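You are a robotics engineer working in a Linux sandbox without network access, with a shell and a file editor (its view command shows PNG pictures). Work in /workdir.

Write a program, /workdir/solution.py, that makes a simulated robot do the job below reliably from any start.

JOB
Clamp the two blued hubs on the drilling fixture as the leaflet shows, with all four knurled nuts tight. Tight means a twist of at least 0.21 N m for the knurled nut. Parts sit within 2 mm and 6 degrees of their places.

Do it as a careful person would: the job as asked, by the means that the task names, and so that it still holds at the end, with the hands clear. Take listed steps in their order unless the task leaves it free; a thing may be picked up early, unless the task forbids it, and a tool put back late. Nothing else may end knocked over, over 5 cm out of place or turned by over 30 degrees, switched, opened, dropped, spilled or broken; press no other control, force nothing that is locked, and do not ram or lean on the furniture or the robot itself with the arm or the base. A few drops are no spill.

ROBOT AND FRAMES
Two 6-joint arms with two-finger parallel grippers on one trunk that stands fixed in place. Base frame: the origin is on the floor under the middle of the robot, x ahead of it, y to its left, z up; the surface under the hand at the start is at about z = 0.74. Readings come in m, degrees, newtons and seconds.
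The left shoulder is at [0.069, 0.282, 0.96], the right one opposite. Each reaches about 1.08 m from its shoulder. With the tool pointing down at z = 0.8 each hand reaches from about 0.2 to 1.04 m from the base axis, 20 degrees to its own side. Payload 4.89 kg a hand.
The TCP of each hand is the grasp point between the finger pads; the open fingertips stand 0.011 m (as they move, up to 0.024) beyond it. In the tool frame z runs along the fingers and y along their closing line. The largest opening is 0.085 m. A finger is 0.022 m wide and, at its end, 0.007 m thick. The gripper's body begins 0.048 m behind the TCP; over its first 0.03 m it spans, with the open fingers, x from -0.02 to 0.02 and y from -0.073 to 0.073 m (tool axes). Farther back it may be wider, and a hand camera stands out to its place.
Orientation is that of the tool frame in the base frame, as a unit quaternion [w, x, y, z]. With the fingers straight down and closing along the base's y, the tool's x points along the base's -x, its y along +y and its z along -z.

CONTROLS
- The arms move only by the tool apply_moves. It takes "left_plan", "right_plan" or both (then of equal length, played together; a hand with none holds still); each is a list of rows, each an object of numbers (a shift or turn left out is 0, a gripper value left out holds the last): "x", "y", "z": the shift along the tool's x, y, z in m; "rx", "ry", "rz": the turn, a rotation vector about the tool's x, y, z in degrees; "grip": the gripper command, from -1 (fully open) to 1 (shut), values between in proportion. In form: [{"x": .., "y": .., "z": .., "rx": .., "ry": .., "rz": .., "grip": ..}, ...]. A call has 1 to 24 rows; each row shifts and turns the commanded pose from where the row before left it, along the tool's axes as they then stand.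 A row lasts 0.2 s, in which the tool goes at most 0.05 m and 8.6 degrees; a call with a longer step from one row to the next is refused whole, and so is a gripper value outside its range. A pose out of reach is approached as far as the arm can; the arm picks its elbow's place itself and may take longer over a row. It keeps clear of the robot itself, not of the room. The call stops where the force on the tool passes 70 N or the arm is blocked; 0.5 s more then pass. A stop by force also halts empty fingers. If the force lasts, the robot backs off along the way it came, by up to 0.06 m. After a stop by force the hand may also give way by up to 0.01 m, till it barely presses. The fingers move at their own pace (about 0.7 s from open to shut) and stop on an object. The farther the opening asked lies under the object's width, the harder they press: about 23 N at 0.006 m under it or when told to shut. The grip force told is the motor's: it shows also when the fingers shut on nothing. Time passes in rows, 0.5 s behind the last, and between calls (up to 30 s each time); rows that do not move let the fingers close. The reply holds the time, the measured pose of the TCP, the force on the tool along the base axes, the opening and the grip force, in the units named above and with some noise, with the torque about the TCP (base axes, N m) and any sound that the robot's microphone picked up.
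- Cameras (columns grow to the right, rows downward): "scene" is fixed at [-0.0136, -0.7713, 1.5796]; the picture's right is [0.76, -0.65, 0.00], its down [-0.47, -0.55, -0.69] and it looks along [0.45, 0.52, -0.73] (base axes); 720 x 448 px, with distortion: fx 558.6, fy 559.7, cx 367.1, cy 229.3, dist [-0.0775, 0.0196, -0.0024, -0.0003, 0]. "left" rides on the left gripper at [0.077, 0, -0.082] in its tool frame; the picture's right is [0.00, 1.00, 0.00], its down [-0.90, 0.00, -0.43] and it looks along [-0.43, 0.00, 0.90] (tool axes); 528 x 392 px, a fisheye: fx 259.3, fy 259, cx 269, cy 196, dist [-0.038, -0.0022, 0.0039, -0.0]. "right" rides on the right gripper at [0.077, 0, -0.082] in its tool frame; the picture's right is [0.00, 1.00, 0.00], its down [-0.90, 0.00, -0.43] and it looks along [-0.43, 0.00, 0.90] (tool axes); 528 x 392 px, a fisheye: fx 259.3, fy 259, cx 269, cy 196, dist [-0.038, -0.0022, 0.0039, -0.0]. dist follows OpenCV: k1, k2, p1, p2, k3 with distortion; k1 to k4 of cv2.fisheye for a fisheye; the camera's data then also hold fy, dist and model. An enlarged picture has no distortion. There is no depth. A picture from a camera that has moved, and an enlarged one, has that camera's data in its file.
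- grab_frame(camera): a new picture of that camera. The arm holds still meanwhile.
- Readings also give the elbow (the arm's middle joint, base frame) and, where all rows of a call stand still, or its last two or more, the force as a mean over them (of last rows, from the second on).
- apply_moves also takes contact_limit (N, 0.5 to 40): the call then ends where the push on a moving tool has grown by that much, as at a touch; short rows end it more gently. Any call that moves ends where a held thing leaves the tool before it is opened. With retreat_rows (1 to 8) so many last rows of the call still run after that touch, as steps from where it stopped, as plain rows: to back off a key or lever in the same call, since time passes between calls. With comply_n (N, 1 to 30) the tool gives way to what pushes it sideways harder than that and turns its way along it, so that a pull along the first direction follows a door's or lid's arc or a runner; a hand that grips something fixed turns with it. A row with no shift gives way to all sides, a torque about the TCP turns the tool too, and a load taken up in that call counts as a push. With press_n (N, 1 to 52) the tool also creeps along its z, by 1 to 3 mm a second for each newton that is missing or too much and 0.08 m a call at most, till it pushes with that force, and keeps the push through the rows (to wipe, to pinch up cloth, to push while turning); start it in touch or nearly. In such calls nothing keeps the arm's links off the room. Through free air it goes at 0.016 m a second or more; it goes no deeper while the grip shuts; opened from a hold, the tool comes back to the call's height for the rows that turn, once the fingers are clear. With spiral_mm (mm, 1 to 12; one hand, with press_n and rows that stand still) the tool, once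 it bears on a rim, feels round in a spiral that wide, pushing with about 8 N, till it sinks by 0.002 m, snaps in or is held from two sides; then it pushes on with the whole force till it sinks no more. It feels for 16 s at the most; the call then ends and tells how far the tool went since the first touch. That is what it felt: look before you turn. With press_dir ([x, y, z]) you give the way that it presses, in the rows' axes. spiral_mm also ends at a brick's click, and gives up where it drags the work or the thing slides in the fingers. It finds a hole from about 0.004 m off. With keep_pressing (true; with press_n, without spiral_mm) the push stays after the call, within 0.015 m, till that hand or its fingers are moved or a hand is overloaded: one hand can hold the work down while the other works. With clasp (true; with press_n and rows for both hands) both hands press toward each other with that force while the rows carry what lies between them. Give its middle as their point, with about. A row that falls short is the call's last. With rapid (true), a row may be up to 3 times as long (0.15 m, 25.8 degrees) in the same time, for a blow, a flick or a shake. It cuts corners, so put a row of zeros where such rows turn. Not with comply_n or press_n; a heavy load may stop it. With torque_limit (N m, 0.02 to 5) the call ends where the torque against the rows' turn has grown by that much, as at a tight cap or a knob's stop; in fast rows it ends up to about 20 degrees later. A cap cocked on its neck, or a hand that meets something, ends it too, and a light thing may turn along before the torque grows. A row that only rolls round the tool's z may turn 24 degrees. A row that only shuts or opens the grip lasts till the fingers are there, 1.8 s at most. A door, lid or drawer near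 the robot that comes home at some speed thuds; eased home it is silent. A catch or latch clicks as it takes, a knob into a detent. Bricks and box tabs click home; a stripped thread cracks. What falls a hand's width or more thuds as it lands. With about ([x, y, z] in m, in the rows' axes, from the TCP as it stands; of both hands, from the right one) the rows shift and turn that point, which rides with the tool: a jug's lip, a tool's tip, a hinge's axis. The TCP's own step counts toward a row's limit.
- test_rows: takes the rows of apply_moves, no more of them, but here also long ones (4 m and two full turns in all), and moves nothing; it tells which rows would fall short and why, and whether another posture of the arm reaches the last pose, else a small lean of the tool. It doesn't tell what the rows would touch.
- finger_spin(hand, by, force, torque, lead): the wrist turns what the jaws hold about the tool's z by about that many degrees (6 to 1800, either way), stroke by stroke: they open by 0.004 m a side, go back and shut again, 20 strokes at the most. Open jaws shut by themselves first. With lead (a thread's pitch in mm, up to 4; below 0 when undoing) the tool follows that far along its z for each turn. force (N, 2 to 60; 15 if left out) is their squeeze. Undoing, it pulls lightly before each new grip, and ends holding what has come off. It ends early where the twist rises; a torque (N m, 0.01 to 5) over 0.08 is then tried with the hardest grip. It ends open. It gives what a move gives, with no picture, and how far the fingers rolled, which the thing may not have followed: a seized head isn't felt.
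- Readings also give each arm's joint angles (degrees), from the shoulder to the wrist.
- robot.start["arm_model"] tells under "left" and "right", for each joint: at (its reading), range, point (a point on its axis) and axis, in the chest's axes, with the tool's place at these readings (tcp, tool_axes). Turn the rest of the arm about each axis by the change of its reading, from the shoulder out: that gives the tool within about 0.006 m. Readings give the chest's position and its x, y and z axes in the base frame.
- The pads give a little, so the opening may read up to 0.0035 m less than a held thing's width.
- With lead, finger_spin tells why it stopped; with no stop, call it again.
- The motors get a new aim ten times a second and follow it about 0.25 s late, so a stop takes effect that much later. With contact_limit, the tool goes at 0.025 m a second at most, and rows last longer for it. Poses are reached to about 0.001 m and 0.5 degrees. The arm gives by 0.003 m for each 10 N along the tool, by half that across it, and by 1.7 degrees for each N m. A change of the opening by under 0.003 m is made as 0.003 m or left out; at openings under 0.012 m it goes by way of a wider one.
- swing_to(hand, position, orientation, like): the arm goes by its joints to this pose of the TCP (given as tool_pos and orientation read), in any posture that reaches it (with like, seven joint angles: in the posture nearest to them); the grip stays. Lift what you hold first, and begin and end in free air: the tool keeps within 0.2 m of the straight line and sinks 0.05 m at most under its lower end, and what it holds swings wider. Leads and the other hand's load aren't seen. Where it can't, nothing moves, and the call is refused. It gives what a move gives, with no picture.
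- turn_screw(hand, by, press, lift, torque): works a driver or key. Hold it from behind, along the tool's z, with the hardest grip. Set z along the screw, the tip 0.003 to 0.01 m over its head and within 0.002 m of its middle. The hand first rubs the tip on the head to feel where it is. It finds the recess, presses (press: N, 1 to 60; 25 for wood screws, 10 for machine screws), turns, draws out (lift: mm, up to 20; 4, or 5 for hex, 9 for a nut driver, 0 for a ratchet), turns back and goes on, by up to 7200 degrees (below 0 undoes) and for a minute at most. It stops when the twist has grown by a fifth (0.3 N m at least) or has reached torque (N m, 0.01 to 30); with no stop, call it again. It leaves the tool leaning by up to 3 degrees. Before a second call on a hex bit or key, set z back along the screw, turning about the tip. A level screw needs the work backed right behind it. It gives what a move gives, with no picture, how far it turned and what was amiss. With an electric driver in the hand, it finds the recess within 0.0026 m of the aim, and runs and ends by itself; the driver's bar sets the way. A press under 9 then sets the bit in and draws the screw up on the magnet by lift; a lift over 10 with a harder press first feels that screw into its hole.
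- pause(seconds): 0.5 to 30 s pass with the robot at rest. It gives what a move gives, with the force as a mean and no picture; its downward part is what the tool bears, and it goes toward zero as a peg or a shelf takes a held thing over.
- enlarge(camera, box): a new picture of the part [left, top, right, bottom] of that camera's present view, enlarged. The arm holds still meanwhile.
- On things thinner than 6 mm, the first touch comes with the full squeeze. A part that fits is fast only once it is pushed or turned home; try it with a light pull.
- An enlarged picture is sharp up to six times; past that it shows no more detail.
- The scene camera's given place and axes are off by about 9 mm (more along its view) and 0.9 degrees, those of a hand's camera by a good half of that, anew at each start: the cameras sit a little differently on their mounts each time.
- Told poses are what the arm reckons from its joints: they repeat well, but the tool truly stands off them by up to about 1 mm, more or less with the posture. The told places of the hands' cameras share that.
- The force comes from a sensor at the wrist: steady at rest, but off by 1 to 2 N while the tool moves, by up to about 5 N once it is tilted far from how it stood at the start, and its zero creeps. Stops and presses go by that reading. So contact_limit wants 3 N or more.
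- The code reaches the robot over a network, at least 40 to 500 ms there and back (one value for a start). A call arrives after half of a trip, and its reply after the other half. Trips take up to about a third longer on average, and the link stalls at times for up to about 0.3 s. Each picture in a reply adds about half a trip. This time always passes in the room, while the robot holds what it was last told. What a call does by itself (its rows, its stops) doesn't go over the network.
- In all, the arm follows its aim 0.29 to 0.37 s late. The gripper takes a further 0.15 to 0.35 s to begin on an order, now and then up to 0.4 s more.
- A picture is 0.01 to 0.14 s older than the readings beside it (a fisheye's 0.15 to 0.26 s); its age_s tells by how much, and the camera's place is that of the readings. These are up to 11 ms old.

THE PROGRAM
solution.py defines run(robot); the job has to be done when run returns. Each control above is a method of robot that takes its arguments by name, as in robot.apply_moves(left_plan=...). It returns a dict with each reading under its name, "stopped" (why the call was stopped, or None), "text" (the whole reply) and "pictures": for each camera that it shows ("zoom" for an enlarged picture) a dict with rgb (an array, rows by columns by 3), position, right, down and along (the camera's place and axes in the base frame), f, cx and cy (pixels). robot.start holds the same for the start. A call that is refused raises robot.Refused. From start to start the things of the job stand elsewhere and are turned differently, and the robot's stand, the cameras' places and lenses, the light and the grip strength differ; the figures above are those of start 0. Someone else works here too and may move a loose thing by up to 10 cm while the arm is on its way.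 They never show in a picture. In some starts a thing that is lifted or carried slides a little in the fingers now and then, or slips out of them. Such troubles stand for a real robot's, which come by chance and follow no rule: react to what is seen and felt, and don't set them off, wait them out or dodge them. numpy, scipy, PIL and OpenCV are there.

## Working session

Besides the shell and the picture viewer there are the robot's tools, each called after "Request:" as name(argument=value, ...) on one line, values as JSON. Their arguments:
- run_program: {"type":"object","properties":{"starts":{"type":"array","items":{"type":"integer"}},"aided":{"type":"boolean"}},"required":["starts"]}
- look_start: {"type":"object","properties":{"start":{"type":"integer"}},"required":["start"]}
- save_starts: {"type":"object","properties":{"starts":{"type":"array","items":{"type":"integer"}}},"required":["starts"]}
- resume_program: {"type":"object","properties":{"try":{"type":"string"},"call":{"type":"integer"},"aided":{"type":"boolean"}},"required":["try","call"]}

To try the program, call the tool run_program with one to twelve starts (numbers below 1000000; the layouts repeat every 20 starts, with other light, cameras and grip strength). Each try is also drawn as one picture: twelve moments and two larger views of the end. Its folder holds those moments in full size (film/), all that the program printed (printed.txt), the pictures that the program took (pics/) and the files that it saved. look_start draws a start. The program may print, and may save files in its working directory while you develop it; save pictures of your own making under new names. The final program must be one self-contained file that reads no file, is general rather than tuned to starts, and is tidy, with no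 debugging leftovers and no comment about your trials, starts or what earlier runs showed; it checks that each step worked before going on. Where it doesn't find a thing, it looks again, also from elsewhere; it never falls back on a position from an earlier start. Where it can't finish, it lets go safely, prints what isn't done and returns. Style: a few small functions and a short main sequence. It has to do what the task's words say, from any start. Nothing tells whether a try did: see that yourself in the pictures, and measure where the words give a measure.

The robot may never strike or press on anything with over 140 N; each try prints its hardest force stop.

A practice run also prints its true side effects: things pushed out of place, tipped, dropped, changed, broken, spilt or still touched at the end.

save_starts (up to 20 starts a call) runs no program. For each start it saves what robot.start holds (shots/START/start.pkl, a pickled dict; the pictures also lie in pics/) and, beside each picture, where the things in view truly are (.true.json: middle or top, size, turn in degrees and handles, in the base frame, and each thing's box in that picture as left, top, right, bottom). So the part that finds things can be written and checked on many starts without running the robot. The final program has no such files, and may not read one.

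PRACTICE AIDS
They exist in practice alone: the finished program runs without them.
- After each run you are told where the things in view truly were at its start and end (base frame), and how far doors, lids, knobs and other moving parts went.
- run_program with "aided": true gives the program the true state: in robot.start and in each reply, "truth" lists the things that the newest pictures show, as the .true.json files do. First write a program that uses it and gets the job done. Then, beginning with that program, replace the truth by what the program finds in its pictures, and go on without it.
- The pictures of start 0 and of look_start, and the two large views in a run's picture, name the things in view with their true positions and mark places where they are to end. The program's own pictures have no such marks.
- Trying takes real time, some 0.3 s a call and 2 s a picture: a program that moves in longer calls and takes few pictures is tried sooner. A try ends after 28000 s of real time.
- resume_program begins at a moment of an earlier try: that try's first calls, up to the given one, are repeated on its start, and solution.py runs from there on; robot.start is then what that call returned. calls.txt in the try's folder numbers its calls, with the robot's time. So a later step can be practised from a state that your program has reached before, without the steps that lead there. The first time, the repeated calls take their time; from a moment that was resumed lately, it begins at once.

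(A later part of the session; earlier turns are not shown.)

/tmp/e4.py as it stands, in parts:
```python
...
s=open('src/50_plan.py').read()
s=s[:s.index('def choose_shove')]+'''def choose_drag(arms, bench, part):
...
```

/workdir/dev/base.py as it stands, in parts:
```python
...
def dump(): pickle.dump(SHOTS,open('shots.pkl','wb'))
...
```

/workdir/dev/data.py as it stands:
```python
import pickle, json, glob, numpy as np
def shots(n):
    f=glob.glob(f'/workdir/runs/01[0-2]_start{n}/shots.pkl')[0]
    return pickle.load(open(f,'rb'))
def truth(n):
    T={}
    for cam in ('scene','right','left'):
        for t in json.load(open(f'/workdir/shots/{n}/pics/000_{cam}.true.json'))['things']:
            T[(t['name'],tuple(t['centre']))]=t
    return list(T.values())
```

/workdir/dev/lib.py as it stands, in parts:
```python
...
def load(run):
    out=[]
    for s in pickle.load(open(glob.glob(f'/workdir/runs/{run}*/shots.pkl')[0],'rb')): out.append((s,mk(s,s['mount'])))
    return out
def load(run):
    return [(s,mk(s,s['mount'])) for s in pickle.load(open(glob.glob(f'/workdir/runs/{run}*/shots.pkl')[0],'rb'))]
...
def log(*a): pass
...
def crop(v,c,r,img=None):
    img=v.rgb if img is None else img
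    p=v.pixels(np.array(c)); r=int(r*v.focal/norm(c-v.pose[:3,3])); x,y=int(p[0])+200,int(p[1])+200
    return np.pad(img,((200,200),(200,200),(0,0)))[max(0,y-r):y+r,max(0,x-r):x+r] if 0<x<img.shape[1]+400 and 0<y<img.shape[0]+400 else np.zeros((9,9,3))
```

Request:
run_program(starts=[302,305,306,309,313,314,316,318,301,303,307,319])

```text
start 302: the program ran to its end; ended at 1282 s after 705 calls; force stops 0; side effects: none; picture: runs/069_start302/film.png
truly, at the start (base frame, m): nest ring middle [0.385, 0.128, 0.756], turned -118.0 degrees; blued hub middle [0.45, -0.372, 0.776], turned -88.0 degrees; nest ring middle [0.573, 0.37, 0.756], turned 29.0 degrees; blued hub middle [0.39, -0.488, 0.776], turned 53.0 degrees; heel post middle [0.671, 0.098, 0.765], turned 44.0 degrees; strap clamp middle [0.381, -0.281, 0.746], turned 155.0 degrees; thick washer middle [0.547, 0.214, 0.768], turned -93.0 degrees; heel post middle [0.8, 0.171, 0.765], turned 113.0 degrees; strap clamp middle [0.634, -0.379, 0.746], turned 87.0 degrees; thick washer middle [0.544, 0.164, 0.768], turned -93.0 degrees; heel post middle [0.399, -0.021, 0.765], turned 2.0 degrees; strap clamp middle [0.605, -0.525, 0.746], turned 10.0 degrees; thick washer middle [0.541, 0.114, 0.768], turned -93.0 degrees; heel post middle [0.468, 0.112, 0.765], turned -7.0 degrees; strap clamp middle [0.805, -0.426, 0.746], turned 97.0 degrees; thick washer middle [0.539, 0.064, 0.768], turned -93.0 degrees
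truly, at the end (base frame, m): nest ring middle [0.546, -0.215, 0.769], turned -132.0 degrees; blued hub middle [0.546, -0.215, 0.795], turned -58.0 degrees; nest ring middle [0.545, -0.085, 0.769], turned -17.0 degrees; blued hub middle [0.545, -0.085, 0.795], turned 83.0 degrees; heel post middle [0.632, -0.085, 0.779], turned 29.0 degrees; strap clamp middle [0.605, -0.085, 0.802], turned -90.0 degrees; thick washer middle [0.603, -0.085, 0.81], turned -94.0 degrees; heel post middle [0.632, -0.215, 0.779], turned 96.0 degrees; strap clamp middle [0.485, -0.215, 0.802], turned 88.0 degrees; thick washer middle [0.487, -0.085, 0.81], turned -138.0 degrees; heel post middle [0.458, -0.085, 0.779], turned 2.0 degrees; strap clamp middle [0.605, -0.215, 0.802], turned -92.0 degrees; thick washer middle [0.487, -0.214, 0.81], turned -77.0 degrees; heel post middle [0.458, -0.215, 0.779], turned -8.0 degrees; strap clamp middle [0.485, -0.085, 0.802], turned 90.0 degrees; thick washer middle [0.603, -0.215, 0.81], turned -170.0 degrees
Both hubs are clamped.
Twist on the nuts in N m: 0.495, 0.570, 0.490, 0.513

start 305: the program ran to its end; ended at 1352 s after 771 calls; force stops 0; side effects: none; picture: runs/069_start305/film.png
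truly, at the start (base frame, m): nest ring middle [0.353, 0.095, 0.756], turned -91.0 degrees; blued hub middle [0.574, -0.382, 0.776], turned -138.0 degrees; nest ring middle [0.375, 0.3, 0.756], turned 7.0 degrees; blued hub middle [0.465, -0.24, 0.776], turned 27.0 degrees; heel post middle [0.428, 0.189, 0.765], turned -171.0 degrees; strap clamp middle [0.601, -0.202, 0.746], turned -97.0 degrees; thick washer middle [0.542, 0.325, 0.768], turned -90.0 degrees; heel post middle [0.382, 0.372, 0.765], turned 128.0 degrees; strap clamp middle [0.342, -0.247, 0.746], turned -79.0 degrees; thick washer middle [0.542, 0.275, 0.768], turned -90.0 degrees; heel post middle [0.465, 0.303, 0.765], turned 70.0 degrees; strap clamp middle [0.642, -0.002, 0.746], turned 19.0 degrees; thick washer middle [0.542, 0.225, 0.768], turned -90.0 degrees; heel post middle [0.594, 0.1, 0.765], turned 30.0 degrees; strap clamp middle [0.396, -0.426, 0.746], turned 87.0 degrees; thick washer middle [0.542, 0.175, 0.768], turned -90.0 degrees
truly, at the end (base frame, m): nest ring middle [0.494, 0.015, 0.769], turned -90.0 degrees; blued hub middle [0.494, 0.015, 0.795], turned -93.0 degrees; nest ring middle [0.495, -0.115, 0.769], turned -41.0 degrees; blued hub middle [0.495, -0.116, 0.795], turned 42.0 degrees; heel post middle [0.408, 0.015, 0.779], turned 173.0 degrees; strap clamp middle [0.555, -0.115, 0.802], turned -90.0 degrees; thick washer middle [0.437, -0.115, 0.81], turned 173.0 degrees; heel post middle [0.582, -0.115, 0.779], turned 128.0 degrees; strap clamp middle [0.435, 0.015, 0.802], turned 89.0 degrees; thick washer middle [0.437, 0.016, 0.81], turned -148.0 degrees; heel post middle [0.408, -0.115, 0.779], turned 39.0 degrees; strap clamp middle [0.555, 0.015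, 0.802], turned -91.0 degrees; thick washer middle [0.553, 0.015, 0.81], turned -108.0 degrees; heel post middle [0.582, 0.015, 0.779], turned -31.0 degrees; strap clamp middle [0.435, -0.115, 0.802], turned 89.0 degrees; thick washer middle [0.553, -0.115, 0.81], turned -58.0 degrees
Both hubs are clamped.
Twist on the nuts in N m: 0.345, 0.358, 0.352, 0.385

start 306: the program ran to its end; ended at 1289 s after 701 calls; force stops 0; side effects: none; picture: runs/069_start306/film.png
truly, at the start (base frame, m): nest ring middle [0.624, 0.226, 0.756], turned 52.0 degrees; blued hub middle [0.61, -0.224, 0.776], turned 52.0 degrees; nest ring middle [0.564, 0.353, 0.756], turned 141.0 degrees; blued hub middle [0.571, -0.48, 0.776], turned -143.0 degrees; heel post middle [0.632, 0.356, 0.765], turned 160.0 degrees; strap clamp middle [0.633, -0.369, 0.746], turned 178.0 degrees; thick washer middle [0.747, 0.296, 0.768], turned -83.0 degrees; heel post middle [0.65, 0.301, 0.765], turned -116.0 degrees; strap clamp middle [0.495, -0.327, 0.746], turned -49.0 degrees; thick washer middle [0.753, 0.246, 0.768], turned -83.0 degrees; heel post middle [0.568, 0.461, 0.765], turned -149.0 degrees; strap clamp middle [0.67, -0.509, 0.746], turned -13.0 degrees; thick washer middle [0.759, 0.196, 0.768], turned -83.0 degrees; heel post middle [0.613, 0.157, 0.765], turned -177.0 degrees; strap clamp middle [0.813, -0.413, 0.746], turned -44.0 degrees; thick washer middle [0.765, 0.147, 0.768], turned -83.0 degrees
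truly, at the end (base frame, m): nest ring middle [0.645, 0.015, 0.769], turned 6.0 degrees; blued hub middle [0.645, 0.015, 0.795], turned 82.0 degrees; nest ring middle [0.645, -0.115, 0.769], turned 96.0 degrees; blued hub middle [0.645, -0.115, 0.795], turned -113.0 degrees; heel post middle [0.558, 0.015, 0.779], turned 129.0 degrees; strap clamp middle [0.585, -0.115, 0.802], turned 90.0 degrees; thick washer middle [0.703, 0.015, 0.81], turned -98.0 degrees; heel post middle [0.558, -0.115, 0.779], turned -146.0 degrees; strap clamp middle [0.705, 0.015, 0.802], turned -92.0 degrees; thick washer middle [0.587, 0.015, 0.81], turned -61.0 degrees; heel post middle [0.732, -0.115, 0.779], turned 166.0 degrees; strap clamp middle [0.585, 0.015, 0.802], turned 89.0 degrees; thick washer middle [0.703, -0.115, 0.81], turned -70.0 degrees; heel post middle [0.732, 0.015, 0.779], turned -178.0 degrees; strap clamp middle [0.705, -0.115, 0.802], turned -92.0 degrees; thick washer middle [0.587, -0.115, 0.81], turned -104.0 degrees
Both hubs are clamped.
Twist on the nuts in N m: 0.453, 0.507, 0.573, 0.485

start 309: the program ran to its end; ended at 1243 s after 707 calls; force stops 0; side effects: none; picture: runs/069_start309/film.png
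truly, at the start (base frame, m): nest ring middle [0.449, -0.006, 0.756], turned -158.0 degrees; blued hub middle [0.543, -0.374, 0.776], turned -174.0 degrees; nest ring middle [0.477, 0.391, 0.756], turned 0.0 degrees; blued hub middle [0.732, -0.059, 0.776], turned -35.0 degrees; heel post middle [0.75, 0.185, 0.765], turned -43.0 degrees; strap clamp middle [0.636, -0.19, 0.746], turned -58.0 degrees; thick washer middle [0.593, 0.412, 0.768], turned -73.0 degrees; heel post middle [0.746, 0.051, 0.765], turned 14.0 degrees; strap clamp middle [0.755, -0.309, 0.746], turned -170.0 degrees; thick washer middle [0.607, 0.364, 0.768], turned -73.0 degrees; heel post middle [0.592, 0.496, 0.765], turned -135.0 degrees; strap clamp middle [0.427, -0.125, 0.746], turned -100.0 degrees; thick washer middle [0.621, 0.316, 0.768], turned -73.0 degrees; heel post middle [0.752, 0.138, 0.765], turned -14.0 degrees; strap clamp middle [0.643, -0.091, 0.746], turned 159.0 degrees; thick washer middle [0.636, 0.268, 0.768], turned -73.0 degrees
truly, at the end (base frame, m): nest ring middle [0.595, 0.035, 0.769], turned -175.0 degrees; blued hub middle [0.596, 0.035, 0.795], turned -129.0 degrees; nest ring middle [0.595, 0.165, 0.769], turned -25.0 degrees; blued hub middle [0.596, 0.166, 0.795], turned -8.0 degrees; heel post middle [0.682, 0.165, 0.779], turned -58.0 degrees; strap clamp middle [0.655, 0.035, 0.802], turned -93.0 degrees; thick washer middle [0.537, 0.165, 0.81], turned -124.0 degrees; heel post middle [0.508, 0.035, 0.779], turned -2.0 degrees; strap clamp middle [0.535, 0.165, 0.802], turned 90.0 degrees; thick washer middle [0.653, 0.165, 0.81], turned -85.0 degrees; heel post middle [0.508, 0.165, 0.779], turned 180.0 degrees; strap clamp middle [0.655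, 0.165, 0.802], turned -92.0 degrees; thick washer middle [0.537, 0.036, 0.81], turned -85.0 degrees; heel post middle [0.682, 0.035, 0.779], turned -14.0 degrees; strap clamp middle [0.535, 0.035, 0.802], turned 88.0 degrees; thick washer middle [0.653, 0.034, 0.81], turned -119.0 degrees
Both hubs are clamped.
Twist on the nuts in N m: 0.530, 0.528, 0.490, 0.473

start 313: the program ran to its end; ended at 1268 s after 747 calls; force stops 0; side effects: none; picture: runs/069_start313/film.png
truly, at the start (base frame, m): nest ring middle [0.525, 0.021, 0.756], turned 90.0 degrees; blued hub middle [0.477, -0.142, 0.776], turned -98.0 degrees; nest ring middle [0.506, 0.274, 0.756], turned -10.0 degrees; blued hub middle [0.537, -0.557, 0.776], turned -139.0 degrees; heel post middle [0.779, 0.259, 0.765], turned 81.0 degrees; strap clamp middle [0.683, -0.328, 0.746], turned 149.0 degrees; thick washer middle [0.668, 0.25, 0.768], turned -87.0 degrees; heel post middle [0.837, 0.209, 0.765], turned -13.0 degrees; strap clamp middle [0.585, -0.343, 0.746], turned -140.0 degrees; thick washer middle [0.67, 0.2, 0.768], turned -87.0 degrees; heel post middle [0.844, 0.307, 0.765], turned 48.0 degrees; strap clamp middle [0.781, -0.404, 0.746], turned -114.0 degrees; thick washer middle [0.673, 0.15, 0.768], turned -87.0 degrees; heel post middle [0.689, 0.036, 0.765], turned 84.0 degrees; strap clamp middle [0.701, -0.552, 0.746], turned 89.0 degrees; thick washer middle [0.675, 0.1, 0.768], turned -87.0 degrees
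truly, at the end (base frame, m): nest ring middle [0.645, -0.215, 0.769], turned 16.0 degrees; blued hub middle [0.645, -0.086, 0.795], turned -98.0 degrees; nest ring middle [0.645, -0.085, 0.769], turned -28.0 degrees; blued hub middle [0.645, -0.215, 0.795], turned -109.0 degrees; heel post middle [0.558, -0.085, 0.779], turned 50.0 degrees; strap clamp middle [0.585, -0.215, 0.802], turned 88.0 degrees; thick washer middle [0.702, -0.215, 0.81], turned -149.0 degrees; heel post middle [0.558, -0.215, 0.779], turned -44.0 degrees; strap clamp middle [0.705, -0.085, 0.802], turned -91.0 degrees; thick washer middle [0.587, -0.085, 0.81], turned -105.0 degrees; heel post middle [0.732, -0.215, 0.779], turned 17.0 degrees; strap clamp middle [0.705, -0.215, 0.802], turned -92.0 degrees; thick washer middle [0.587, -0.215, 0.81], turned -142.0 degrees; heel post middle [0.732, -0.085, 0.779], turned 69.0 degrees; strap clamp middle [0.585, -0.085, 0.802], turned 88.0 degrees; thick washer middle [0.703, -0.086, 0.81], turned -99.0 degrees
Both hubs are clamped.
Twist on the nuts in N m: 0.412, 0.430, 0.452, 0.410

start 314: the program ran to its end; ended at 1546 s after 864 calls; force stops 0; side effects: none; picture: runs/069_start314/film.png
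truly, at the start (base frame, m): nest ring middle [0.465, 0.301, 0.756], turned 106.0 degrees; blued hub middle [0.736, -0.437, 0.776], turned 79.0 degrees; nest ring middle [0.434, 0.147, 0.756], turned -132.0 degrees; blued hub middle [0.649, -0.558, 0.776], turned -94.0 degrees; heel post middle [0.594, 0.007, 0.765], turned -160.0 degrees; strap clamp middle [0.639, -0.474, 0.746], turned 99.0 degrees; thick washer middle [0.647, 0.201, 0.768], turned -84.0 degrees; heel post middle [0.702, 0.287, 0.765], turned -47.0 degrees; strap clamp middle [0.485, -0.336, 0.746], turned 7.0 degrees; thick washer middle [0.652, 0.151, 0.768], turned -84.0 degrees; heel post middle [0.563, 0.082, 0.765], turned -9.0 degrees; strap clamp middle [0.45, -0.447, 0.746], turned -24.0 degrees; thick washer middle [0.657, 0.101, 0.768], turned -84.0 degrees; heel post middle [0.404, -0.096, 0.765], turned -144.0 degrees; strap clamp middle [0.607, -0.328, 0.746], turned 128.0 degrees; thick washer middle [0.663, 0.052, 0.768], turned -84.0 degrees
truly, at the end (base frame, m): nest ring middle [0.545, -0.215, 0.769], turned 74.0 degrees; blued hub middle [0.546, -0.215, 0.795], turned 109.0 degrees; nest ring middle [0.545, -0.085, 0.769], turned -149.0 degrees; blued hub middle [0.545, -0.085, 0.795], turned -49.0 degrees; heel post middle [0.632, -0.085, 0.779], turned 124.0 degrees; strap clamp middle [0.485, -0.085, 0.802], turned 89.0 degrees; thick washer middle [0.602, -0.085, 0.81], turned -63.0 degrees; heel post middle [0.458, -0.215, 0.779], turned -78.0 degrees; strap clamp middle [0.605, -0.215, 0.802], turned -90.0 degrees; thick washer middle [0.486, -0.085, 0.81], turned -122.0 degrees; heel post middle [0.632, -0.215, 0.779], turned -36.0 degrees; strap clamp middle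 [0.605, -0.085, 0.802], turned -92.0 degrees; thick washer middle [0.603, -0.215, 0.81], turned -157.0 degrees; heel post middle [0.458, -0.085, 0.779], turned -129.0 degrees; strap clamp middle [0.485, -0.215, 0.802], turned 89.0 degrees; thick washer middle [0.487, -0.215, 0.81], turned -167.0 degrees
Both hubs are clamped.
Twist on the nuts in N m: 0.398, 0.375, 0.390, 0.422

start 316: the program ran to its end; ended at 1632 s after 806 calls; force stops 0; side effects: none; picture: runs/069_start316/film.png
truly, at the start (base frame, m): nest ring middle [0.449, 0.511, 0.756], turned 27.0 degrees; blued hub middle [0.361, -0.189, 0.776], turned -104.0 degrees; nest ring middle [0.6, 0.422, 0.756], turned 174.0 degrees; blued hub middle [0.519, -0.456, 0.776], turned 82.0 degrees; heel post middle [0.547, 0.15, 0.765], turned -82.0 degrees; strap clamp middle [0.343, -0.089, 0.746], turned -16.0 degrees; thick washer middle [0.466, 0.372, 0.768], turned -111.0 degrees; heel post middle [0.531, 0.446, 0.765], turned 4.0 degrees; strap clamp middle [0.517, -0.262, 0.746], turned -69.0 degrees; thick washer middle [0.448, 0.325, 0.768], turned -111.0 degrees; heel post middle [0.309, 0.244, 0.765], turned 105.0 degrees; strap clamp middle [0.676, -0.402, 0.746], turned 42.0 degrees; thick washer middle [0.43, 0.279, 0.768], turned -111.0 degrees; heel post middle [0.613, 0.299, 0.765], turned -24.0 degrees; strap clamp middle [0.483, -0.338, 0.746], turned 70.0 degrees; thick washer middle [0.412, 0.232, 0.768], turned -111.0 degrees
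truly, at the end (base frame, m): nest ring middle [0.495, -0.065, 0.769], turned -19.0 degrees; blued hub middle [0.495, 0.066, 0.795], turned -89.0 degrees; nest ring middle [0.495, 0.066, 0.769], turned 129.0 degrees; blued hub middle [0.495, -0.065, 0.795], turned 128.0 degrees; heel post middle [0.582, 0.065, 0.779], turned -7.0 degrees; strap clamp middle [0.555, 0.065, 0.802], turned -92.0 degrees; thick washer middle [0.552, 0.065, 0.81], turned 141.0 degrees; heel post middle [0.582, -0.065, 0.779], turned -41.0 degrees; strap clamp middle [0.555, -0.065, 0.802], turned -90.0 degrees; thick washer middle [0.437, -0.064, 0.81], turned 151.0 degrees; heel post middle [0.408, -0.065, 0.779], turned 135.0 degrees; strap clamp middle [0.435, -0.065, 0.802], turned 89.0 degrees; thick washer middle [0.553, -0.065, 0.81], turned -100.0 degrees; heel post middle [0.408, 0.066, 0.779], turned -55.0 degrees; strap clamp middle [0.435, 0.065, 0.802], turned 89.0 degrees; thick washer middle [0.437, 0.065, 0.81], turned -96.0 degrees
Both hubs are clamped.
Twist on the nuts in N m: 0.272, 0.260, 0.242, 0.250

start 318: the program ran to its end; ended at 1293 s after 737 calls; force stops 0; side effects: none; picture: runs/069_start318/film.png
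truly, at the start (base frame, m): nest ring middle [0.359, 0.12, 0.756], turned -9.0 degrees; blued hub middle [0.404, -0.26, 0.776], turned 85.0 degrees; nest ring middle [0.633, 0.256, 0.756], turned -149.0 degrees; blued hub middle [0.579, -0.459, 0.776], turned -117.0 degrees; heel post middle [0.593, 0.13, 0.765], turned 112.0 degrees; strap clamp middle [0.418, -0.381, 0.746], turned 176.0 degrees; thick washer middle [0.477, 0.284, 0.768], turned -91.0 degrees; heel post middle [0.533, 0.07, 0.765], turned -59.0 degrees; strap clamp middle [0.288, -0.157, 0.746], turned -36.0 degrees; thick washer middle [0.476, 0.234, 0.768], turned -91.0 degrees; heel post middle [0.375, 0.295, 0.765], turned -177.0 degrees; strap clamp middle [0.405, -0.497, 0.746], turned -132.0 degrees; thick washer middle [0.475, 0.184, 0.768], turned -91.0 degrees; heel post middle [0.287, 0.175, 0.765], turned -50.0 degrees; strap clamp middle [0.518, -0.613, 0.746], turned 129.0 degrees; thick washer middle [0.474, 0.134, 0.768], turned -91.0 degrees
truly, at the end (base frame, m): nest ring middle [0.445, -0.165, 0.769], turned -23.0 degrees; blued hub middle [0.445, -0.036, 0.795], turned 117.0 degrees; nest ring middle [0.445, -0.036, 0.769], turned -177.0 degrees; blued hub middle [0.446, -0.165, 0.795], turned -90.0 degrees; heel post middle [0.358, -0.035, 0.779], turned 97.0 degrees; strap clamp middle [0.505, -0.035, 0.802], turned -91.0 degrees; thick washer middle [0.387, -0.164, 0.81], turned -166.0 degrees; heel post middle [0.532, -0.035, 0.779], turned -90.0 degrees; strap clamp middle [0.385, -0.165, 0.802], turned 89.0 degrees; thick washer middle [0.387, -0.036, 0.81], turned -141.0 degrees; heel post middle [0.358, -0.165, 0.779], turned -177.0 degrees; strap clamp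 middle [0.385, -0.035, 0.802], turned 88.0 degrees; thick washer middle [0.503, -0.035, 0.81], turned -80.0 degrees; heel post middle [0.532, -0.165, 0.779], turned -95.0 degrees; strap clamp middle [0.505, -0.165, 0.802], turned -90.0 degrees; thick washer middle [0.503, -0.165, 0.81], turned -154.0 degrees
Both hubs are clamped.
Twist on the nuts in N m: 0.362, 0.330, 0.378, 0.348

start 301: the program ran to its end; ended at 1670 s after 838 calls; force stops 0; side effects: none; picture: runs/069_start301/film.png
truly, at the start (base frame, m): nest ring middle [0.372, -0.028, 0.756], turned -104.0 degrees; blued hub middle [0.381, -0.459, 0.776], turned -37.0 degrees; nest ring middle [0.796, 0.15, 0.756], turned -42.0 degrees; blued hub middle [0.446, -0.313, 0.776], turned 63.0 degrees; heel post middle [0.419, 0.28, 0.765], turned -70.0 degrees; strap clamp middle [0.698, -0.227, 0.746], turned 171.0 degrees; thick washer middle [0.507, 0.257, 0.768], turned -82.0 degrees; heel post middle [0.471, 0.323, 0.765], turned 25.0 degrees; strap clamp middle [0.581, -0.329, 0.746], turned -17.0 degrees; thick washer middle [0.514, 0.207, 0.768], turned -82.0 degrees; heel post middle [0.549, 0.383, 0.765], turned 173.0 degrees; strap clamp middle [0.576, -0.562, 0.746], turned 15.0 degrees; thick washer middle [0.521, 0.158, 0.768], turned -82.0 degrees; heel post middle [0.683, -0.087, 0.765], turned 85.0 degrees; strap clamp middle [0.677, -0.407, 0.746], turned -87.0 degrees; thick washer middle [0.527, 0.108, 0.768], turned -82.0 degrees
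truly, at the end (base frame, m): nest ring middle [0.545, -0.215, 0.769], turned -45.0 degrees; blued hub middle [0.545, -0.085, 0.795], turned -7.0 degrees; nest ring middle [0.545, -0.085, 0.769], turned -62.0 degrees; blued hub middle [0.545, -0.215, 0.795], turned 78.0 degrees; heel post middle [0.632, -0.215, 0.779], turned -57.0 degrees; strap clamp middle [0.605, -0.085, 0.802], turned -92.0 degrees; thick washer middle [0.487, -0.084, 0.81], turned -140.0 degrees; heel post middle [0.458, -0.084, 0.779], turned -6.0 degrees; strap clamp middle [0.485, -0.215, 0.802], turned 89.0 degrees; thick washer middle [0.603, -0.215, 0.81], turned -167.0 degrees; heel post middle [0.458, -0.215, 0.779], turned -137.0 degrees; strap clamp middle [0.485, -0.085, 0.802], turned 89.0 degrees; thick washer middle [0.487, -0.214, 0.81], turned -51.0 degrees; heel post middle [0.632, -0.085, 0.779], turned 84.0 degrees; strap clamp middle [0.606, -0.215, 0.802], turned -91.0 degrees; thick washer middle [0.602, -0.085, 0.81], turned 163.0 degrees
Both hubs are clamped.
Twist on the nuts in N m: 0.310, 0.310, 0.338, 0.318

start 303: the program ran to its end; ended at 1450 s after 703 calls; force stops 0; side effects: none; picture: runs/069_start303/film.png
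truly, at the start (base frame, m): nest ring middle [0.319, 0.172, 0.756], turned 86.0 degrees; blued hub middle [0.402, -0.28, 0.776], turned 10.0 degrees; nest ring middle [0.289, 0.02, 0.756], turned -92.0 degrees; blued hub middle [0.515, -0.366, 0.776], turned 157.0 degrees; heel post middle [0.355, 0.104, 0.765], turned 95.0 degrees; strap clamp middle [0.61, -0.016, 0.746], turned -169.0 degrees; thick washer middle [0.492, 0.275, 0.768], turned -90.0 degrees; heel post middle [0.468, 0.068, 0.765], turned 93.0 degrees; strap clamp middle [0.293, -0.105, 0.746], turned -38.0 degrees; thick washer middle [0.492, 0.225, 0.768], turned -90.0 degrees; heel post middle [0.588, 0.22, 0.765], turned -21.0 degrees; strap clamp middle [0.583, -0.231, 0.746], turned -49.0 degrees; thick washer middle [0.492, 0.175, 0.768], turned -90.0 degrees; heel post middle [0.376, 0.197, 0.765], turned -173.0 degrees; strap clamp middle [0.528, -0.474, 0.746], turned -74.0 degrees; thick washer middle [0.492, 0.125, 0.768], turned -90.0 degrees
truly, at the end (base frame, m): nest ring middle [0.445, -0.165, 0.769], turned 42.0 degrees; blued hub middle [0.445, -0.035, 0.795], turned 42.0 degrees; nest ring middle [0.445, -0.035, 0.769], turned -75.0 degrees; blued hub middle [0.445, -0.165, 0.795], turned -174.0 degrees; heel post middle [0.358, -0.165, 0.779], turned 95.0 degrees; strap clamp middle [0.505, -0.035, 0.802], turned -92.0 degrees; thick washer middle [0.387, -0.165, 0.81], turned -169.0 degrees; heel post middle [0.532, -0.035, 0.779], turned 122.0 degrees; strap clamp middle [0.385, -0.035, 0.802], turned 88.0 degrees; thick washer middle [0.387, -0.034, 0.81], turned -123.0 degrees; heel post middle [0.358, -0.035, 0.779], turned -52.0 degrees; strap clamp middle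 [0.385, -0.165, 0.802], turned 89.0 degrees; thick washer middle [0.503, -0.165, 0.81], turned -143.0 degrees; heel post middle [0.532, -0.165, 0.779], turned 157.0 degrees; strap clamp middle [0.505, -0.165, 0.802], turned -91.0 degrees; thick washer middle [0.503, -0.034, 0.81], turned -128.0 degrees
Both hubs are clamped.
Twist on the nuts in N m: 0.330, 0.300, 0.333, 0.305

start 307: the program ran to its end; ended at 1558 s after 830 calls; force stops 0; side effects: none; picture: runs/069_start307/film.png
truly, at the start (base frame, m): nest ring middle [0.304, 0.095, 0.756], turned 110.0 degrees; blued hub middle [0.597, -0.178, 0.776], turned -5.0 degrees; nest ring middle [0.381, 0.443, 0.756], turned 161.0 degrees; blued hub middle [0.475, -0.392, 0.776], turned -36.0 degrees; heel post middle [0.708, 0.235, 0.765], turned 15.0 degrees; strap clamp middle [0.564, -0.288, 0.746], turned -72.0 degrees; thick washer middle [0.475, 0.287, 0.768], turned -91.0 degrees; heel post middle [0.645, 0.236, 0.765], turned -35.0 degrees; strap clamp middle [0.451, -0.259, 0.746], turned 82.0 degrees; thick washer middle [0.475, 0.237, 0.768], turned -91.0 degrees; heel post middle [0.315, 0.172, 0.765], turned -65.0 degrees; strap clamp middle [0.356, -0.432, 0.746], turned -6.0 degrees; thick washer middle [0.474, 0.187, 0.768], turned -91.0 degrees; heel post middle [0.632, -0.011, 0.765], turned 150.0 degrees; strap clamp middle [0.344, -0.288, 0.746], turned -28.0 degrees; thick washer middle [0.473, 0.137, 0.768], turned -91.0 degrees
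truly, at the end (base frame, m): nest ring middle [0.445, 0.015, 0.769], turned 139.0 degrees; blued hub middle [0.445, -0.116, 0.795], turned 11.0 degrees; nest ring middle [0.445, -0.115, 0.769], turned 85.0 degrees; blued hub middle [0.445, 0.015, 0.795], turned 13.0 degrees; heel post middle [0.532, -0.115, 0.779], turned -16.0 degrees; strap clamp middle [0.505, -0.115, 0.802], turned -92.0 degrees; thick washer middle [0.387, -0.114, 0.81], turned -123.0 degrees; heel post middle [0.358, 0.015, 0.779], turned -65.0 degrees; strap clamp middle [0.385, -0.115, 0.802], turned 89.0 degrees; thick washer middle [0.502, 0.015, 0.809], turned -105.0 degrees; heel post middle [0.358, -0.115, 0.779], turned -95.0 degrees; strap clamp middle [0.505, 0.015, 0.8], turned 89.0 degrees; thick washer middle [0.503, -0.115, 0.81], turned -123.0 degrees; heel post middle [0.532, 0.015, 0.779], turned 150.0 degrees; strap clamp middle [0.385, 0.015, 0.802], turned 90.0 degrees; thick washer middle [0.387, 0.015, 0.81], turned -98.0 degrees
Both hubs are clamped.
Twist on the nuts in N m: 0.340, 0.280, 0.307, 0.285

start 319: the program ran to its end; ended at 1314 s after 768 calls; force stops 0; side effects: none; picture: runs/069_start319/film.png
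truly, at the start (base frame, m): nest ring middle [0.323, 0.05, 0.756], turned -47.0 degrees; blued hub middle [0.367, -0.283, 0.776], turned -44.0 degrees; nest ring middle [0.355, 0.386, 0.756], turned 143.0 degrees; blued hub middle [0.641, -0.414, 0.776], turned -66.0 degrees; heel post middle [0.665, 0.332, 0.765], turned -97.0 degrees; strap clamp middle [0.396, -0.179, 0.746], turned 23.0 degrees; thick washer middle [0.564, 0.394, 0.768], turned -88.0 degrees; heel post middle [0.624, 0.103, 0.765], turned -28.0 degrees; strap clamp middle [0.571, -0.219, 0.746], turned -145.0 degrees; thick washer middle [0.565, 0.344, 0.768], turned -88.0 degrees; heel post middle [0.48, 0.304, 0.765], turned -73.0 degrees; strap clamp middle [0.486, -0.168, 0.746], turned -48.0 degrees; thick washer middle [0.567, 0.294, 0.768], turned -88.0 degrees; heel post middle [0.426, 0.389, 0.765], turned 163.0 degrees; strap clamp middle [0.49, -0.304, 0.746], turned -57.0 degrees; thick washer middle [0.569, 0.244, 0.768], turned -88.0 degrees
truly, at the end (base frame, m): nest ring middle [0.495, -0.015, 0.769], turned -44.0 degrees; blued hub middle [0.494, 0.115, 0.795], turned -14.0 degrees; nest ring middle [0.495, 0.115, 0.769], turned 131.0 degrees; blued hub middle [0.495, -0.014, 0.795], turned -21.0 degrees; heel post middle [0.408, 0.115, 0.779], turned -128.0 degrees; strap clamp middle [0.435, 0.115, 0.802], turned 89.0 degrees; thick washer middle [0.552, 0.115, 0.81], turned -130.0 degrees; heel post middle [0.582, 0.115, 0.779], turned -44.0 degrees; strap clamp middle [0.435, -0.015, 0.802], turned 90.0 degrees; thick washer middle [0.437, -0.015, 0.81], turned -98.0 degrees; heel post middle [0.408, -0.015, 0.779], turned -104.0 degrees; strap clamp middle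 [0.555, 0.115, 0.802], turned -90.0 degrees; thick washer middle [0.553, -0.015, 0.81], turned -97.0 degrees; heel post middle [0.582, -0.015, 0.779], turned 118.0 degrees; strap clamp middle [0.555, -0.015, 0.802], turned -90.0 degrees; thick washer middle [0.436, 0.115, 0.81], turned -102.0 degrees
Both hubs are clamped.
Twist on the nuts in N m: 0.258, 0.240, 0.268, 0.253
```

```bash
cd /workdir && cmp solution.py /tmp/final_069.py && python3 - <<'E'
import glob, json
from PIL import Image, ImageDraw
fs=sorted(glob.glob('runs/069_start307/pics/*_zoom.png'))
print(len(fs))
def sheet(sel,first,out,W=200,n=10):
    M=Image.new('RGB',(W*n,W*((len(sel)+n-1)//n)))
    for k,f in enumerate(sel):
        i=Image.open(f).convert('RGB').rotate(180).resize((W,W))
        ImageDraw.Draw(i).text((3,3),f"{k+first}",fill=(255,255,0))
        M.paste(i,((k%n)*W,(k//n)*W))
    M.save(out)
sheet(fs[56:116],56,'/tmp/m307.png',W=180)
E
ls runs/069_start307/film
```

```text
137
00_0s.png
01_42s.png
02_106s.png
03_175s.png
04_245s.png
05_347s.png
06_547s.png
07_772s.png
08_955s.png
09_1119s.png
10_1378s.png
11_1558s.png
```

View /tmp/m307.png

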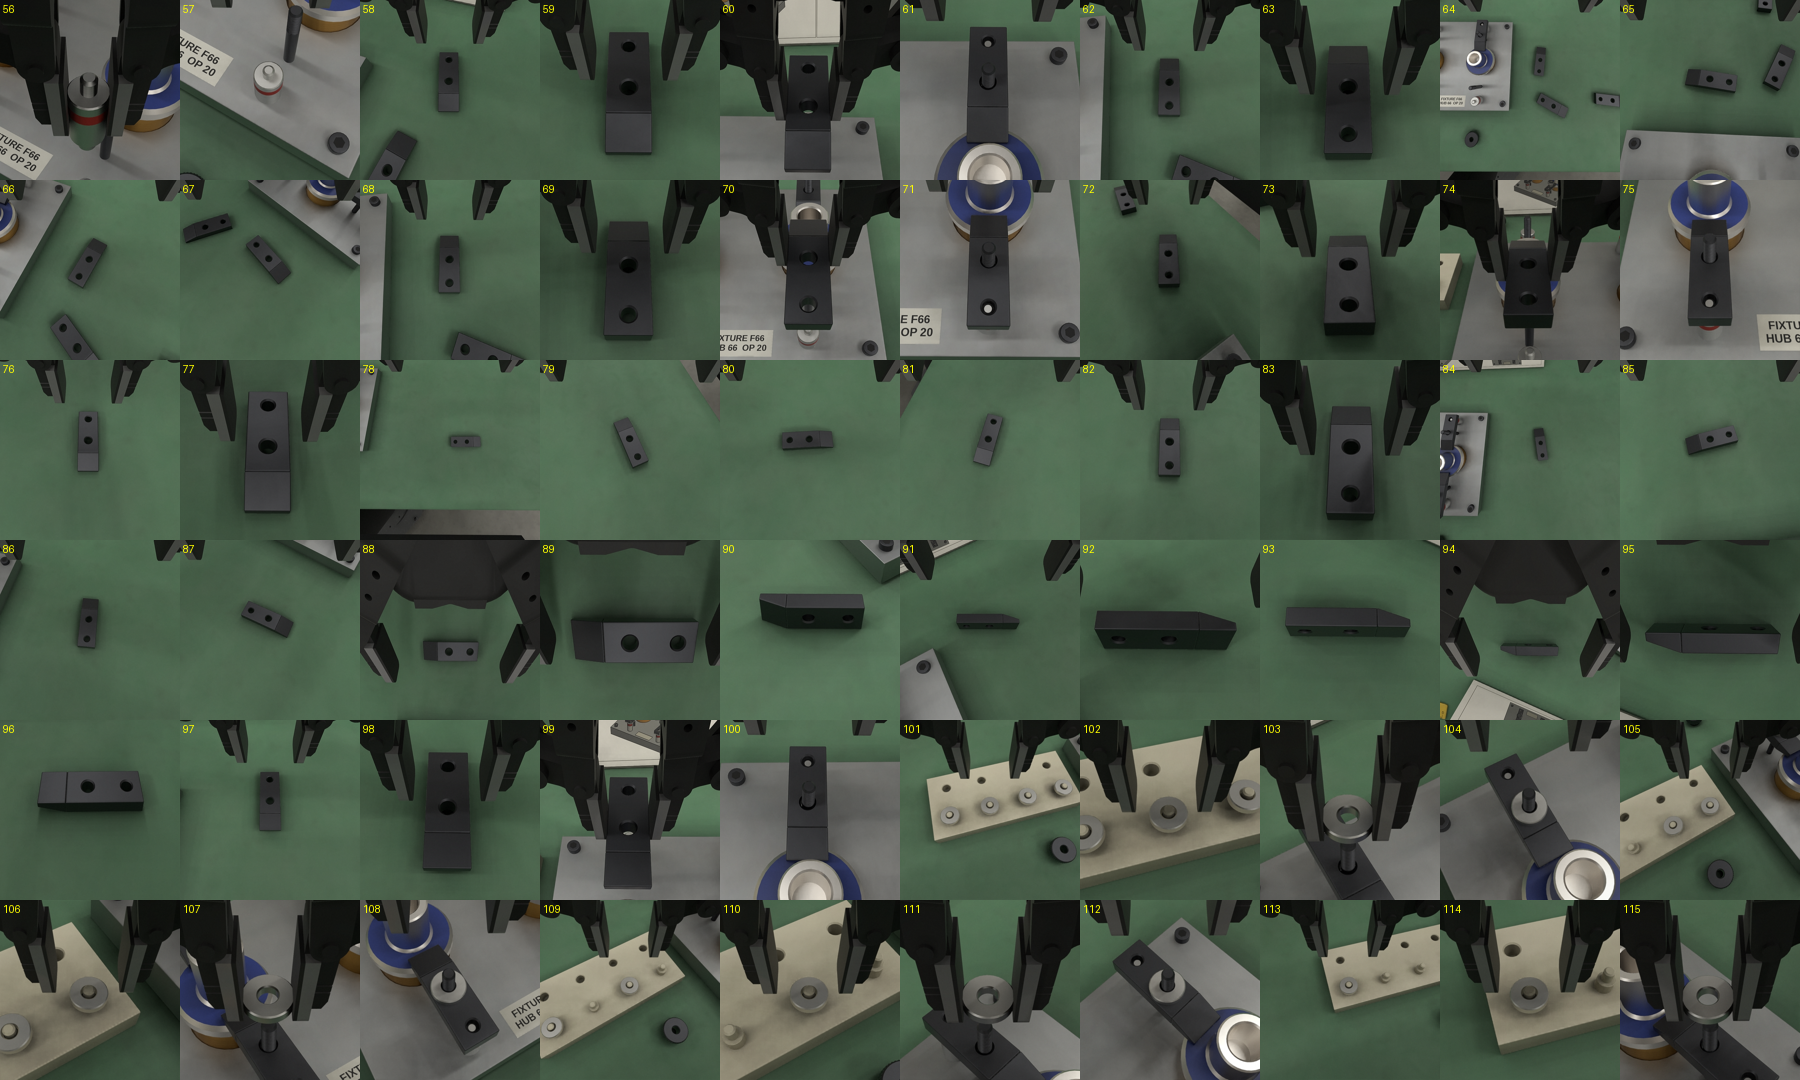

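```bash
cd /workdir && python3 - <<'E'
import glob
from PIL import Image, ImageDraw, ImageOps
fs=sorted(glob.glob('runs/069_start307/pics/*_zoom.png'))
W=360
M=Image.new('RGB',(W*4,W*2))
for k,n in enumerate((85,86,87,89,96,98,100,61)):
    i=Image.open(fs[n]).convert('RGB').rotate(180)
    if n in (85,86,87):
        w=i.width; i=i.crop((w*0.27,w*0.22,w*0.77,w*0.72))
    i=i.resize((W,W),Image.LANCZOS).point(lambda v:int(255*(v/255)**0.65))
    ImageDraw.Draw(i).text((3,3),f"{n}",fill=(255,255,0))
    M.paste(i,((k%4)*W,(k//4)*W))
M.save('/tmp/m307b.png')
print(fs[85], Image.open(fs[85]).size)
E
cat runs/069_start307/pics/$(ls runs/069_start307/pics | grep zoom.json | sed -n 86p) | tr -d ' \n' | cut -c1-600; echo; ls runs/*/shots.pkl | wc -l; grep -n "def hunt" -A24 src/40_bench.py | grep log; grep -l hunt runs/*/log.txt | wc -l
```

```text
runs/069_start307/pics/358_zoom.png (528, 528)
{"position":[0.4942,-0.2362,1.0206],"right":[0.9925,-0.1223,-0.0053],"down":[-0.1082,-0.8967,0.4292],"along":[-0.0573,-0.4254,-0.9032],"f":571.5,"cx":262.2,"cy":376.9,"age_s":0.197}

95
195-        log("hunt", point / MM, *[((part.middle * 1000).round(1).tolist(), round(float(part.quality), 2), kind.looks.index(part.look), round(float(np.degrees(np.arccos(part.pose[2, 2].clip(-1, 1)))))) for part in sorted(found, key=lambda part: -part.quality)[:1]])
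27
```

View /tmp/m307b.png

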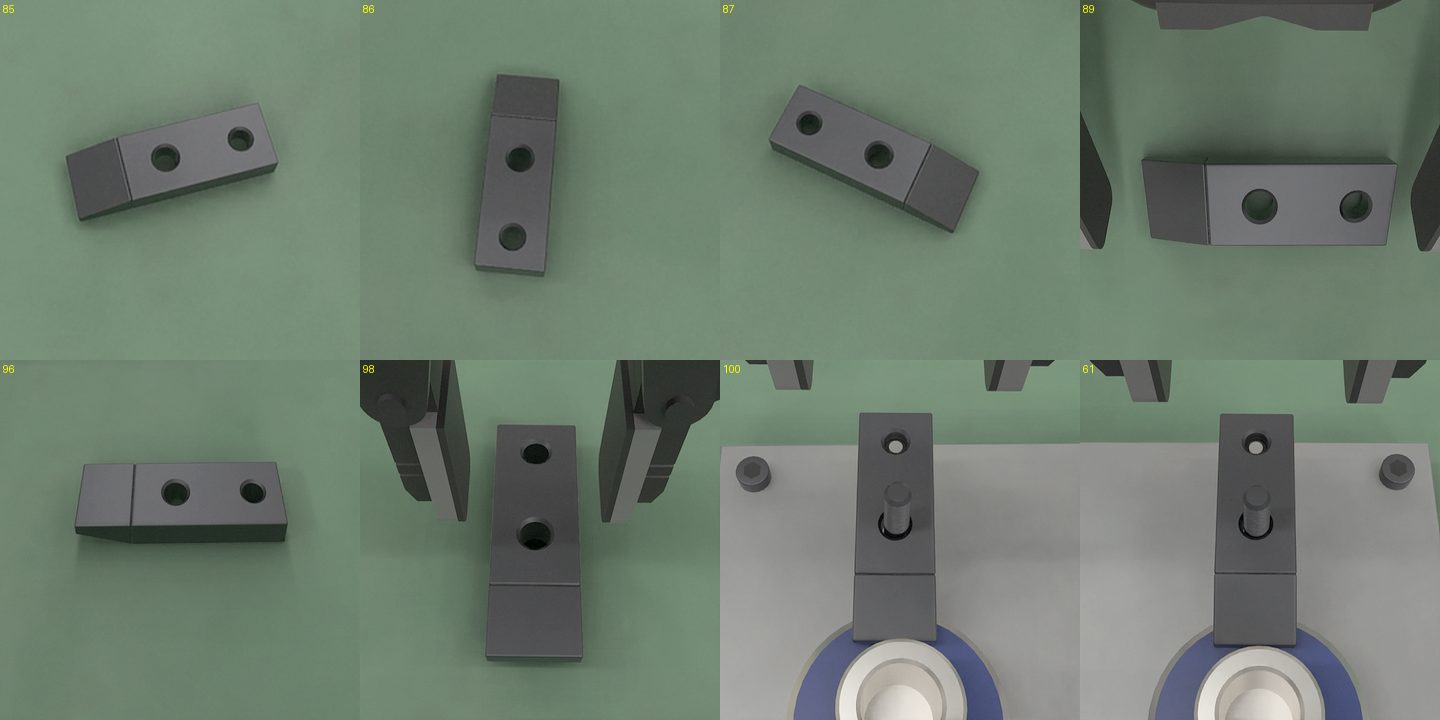

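```bash
cd /workdir && mkdir -p /tmp/strap && cat > /tmp/strap/collect.py <<'E'
import glob, pickle, re, json, os, numpy as np
from PIL import Image
cases=[]
for d in sorted(glob.glob('/workdir/runs/0[3-6]*')):
    if not (os.path.exists(d+'/log.txt') and os.path.exists(d+'/shots.pkl')): continue
    kind=None; hits=[]
    for l in open(d+'/log.txt'):
        m=re.match(r'\d+ #(\d+) plan (\w+)',l)
        if m: kind=m.group(2)
        m=re.match(r'\d+ #(\d+) hunt \[(.*?)\] (.*)',l)
        if m and kind=='strap' and m.group(3).strip(): hits.append((int(m.group(1)),m.group(3)))
    if hits:
        S=pickle.load(open(d+'/shots.pkl','rb'))
        for n,t in hits:
            cases.append(dict(run=os.path.basename(d),n=n,text=t,shots=S[n-3:n]))
            print(os.path.basename(d),n,t,[s['tag'] for s in S[n-3:n]])
pickle.dump(cases,open('/tmp/strap/cases.pkl','wb'))
E
python3 /tmp/strap/collect.py; cat dev/lib.py | head -40; nproc
```

```text
031_start114 81 ([613.7, -438.9, 746.0], 0.83, 0, 0) ['view_from', 'view_from', 'view_from']
033_start127 68 ([559.8, -288.8, 746.0], 0.9, 0, 0) ['view_from', 'view_from', 'view_from']
045_start151 64 ([652.9, -381.9, 746.0], 0.93, 0, 0) ['view_from', 'view_from', 'view_from']
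import glob, sys, time
sys.path.insert(0,'/workdir/dev')
from data import *
from PIL import Image
exec(''.join(open(f).read() for f in sorted(glob.glob('/workdir/src/*.py'))))
np.set_printoptions(precision=3,suppress=True,linewidth=200)
def mk(s,mount=np.eye(4)): return View(s,s['tool'],s.get("opening",0.085),mount,s.get("bias",np.eye(4)))
def montage(ims,ncol,out='/tmp/m.png',size=None):
    ims=[Image.fromarray(np.clip(np.nan_to_num(i),0,255).astype(np.uint8)) for i in ims]
    if size: ims=[i.resize((size,size),Image.LANCZOS) for i in ims]
    w=max(i.width for i in ims); h=max(i.height for i in ims)
    M=Image.new('RGB',(w*ncol,h*((len(ims)+ncol-1)//ncol)))
    for k,i in enumerate(ims): M.paste(i,((k%ncol)*w,(k//ncol)*h))
    M.save(out)
def draw(v,edges,pose,img=None,col=(255,0,0)):
    img=v.rgb.copy() if img is None else img
    for p in v.project(edges,pose)[1]: cv2.circle(img,(int(round(p[0])),int(round(p[1]))),1,col,-1)
    return img
def ortho(v,c,z,half,res):
    t=np.arange(-half,half,res); X,Y=np.meshgrid(c[0]-t,c[1]-t,indexing='ij')
    p=v.pixels(np.dstack([X,Y,np.full_like(X,z)])).astype(np.float32)
    return cv2.remap(v.rgb,p[...,0],p[...,1],cv2.INTER_LINEAR)
CAL=pickle.load(open('/workdir/dev/cal.pkl','rb'))
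def views(n): return [(s,mk(s,CAL[n,s['hand']][1])) for s in shots(n)]
def load(run):
    out=[]
    for s in pickle.load(open(glob.glob(f'/workdir/runs/{run}*/shots.pkl')[0],'rb')): out.append((s,mk(s,s['mount'])))
    return out
def load(run):
    return [(s,mk(s,s['mount'])) for s in pickle.load(open(glob.glob(f'/workdir/runs/{run}*/shots.pkl')[0],'rb'))]
class Fake:
    def __init__(s,n=0): s.start=pickle.load(open(f'/workdir/shots/{n}/start.pkl','rb'))
def log(*a): pass
def bench_of(run):
    S=load(run); B=Bench(); l=[x for x in open(glob.glob(f'/workdir/runs/{run}*/log.txt')[0]) if 'calibrated' in x][0].replace('[',' ').replace(']',' ').split()
    B.furniture[PLATE]=Part(PLATE,frame(float(l[3])*MM,float(l[4])*MM,BENCH,float(l[5])))
    B.find_furniture(BLOCK,[v for s,v in S[1:24]])
    return S,B
def crop(v,c,r,img=None):
    img=v.rgb if img is None else img
2
```

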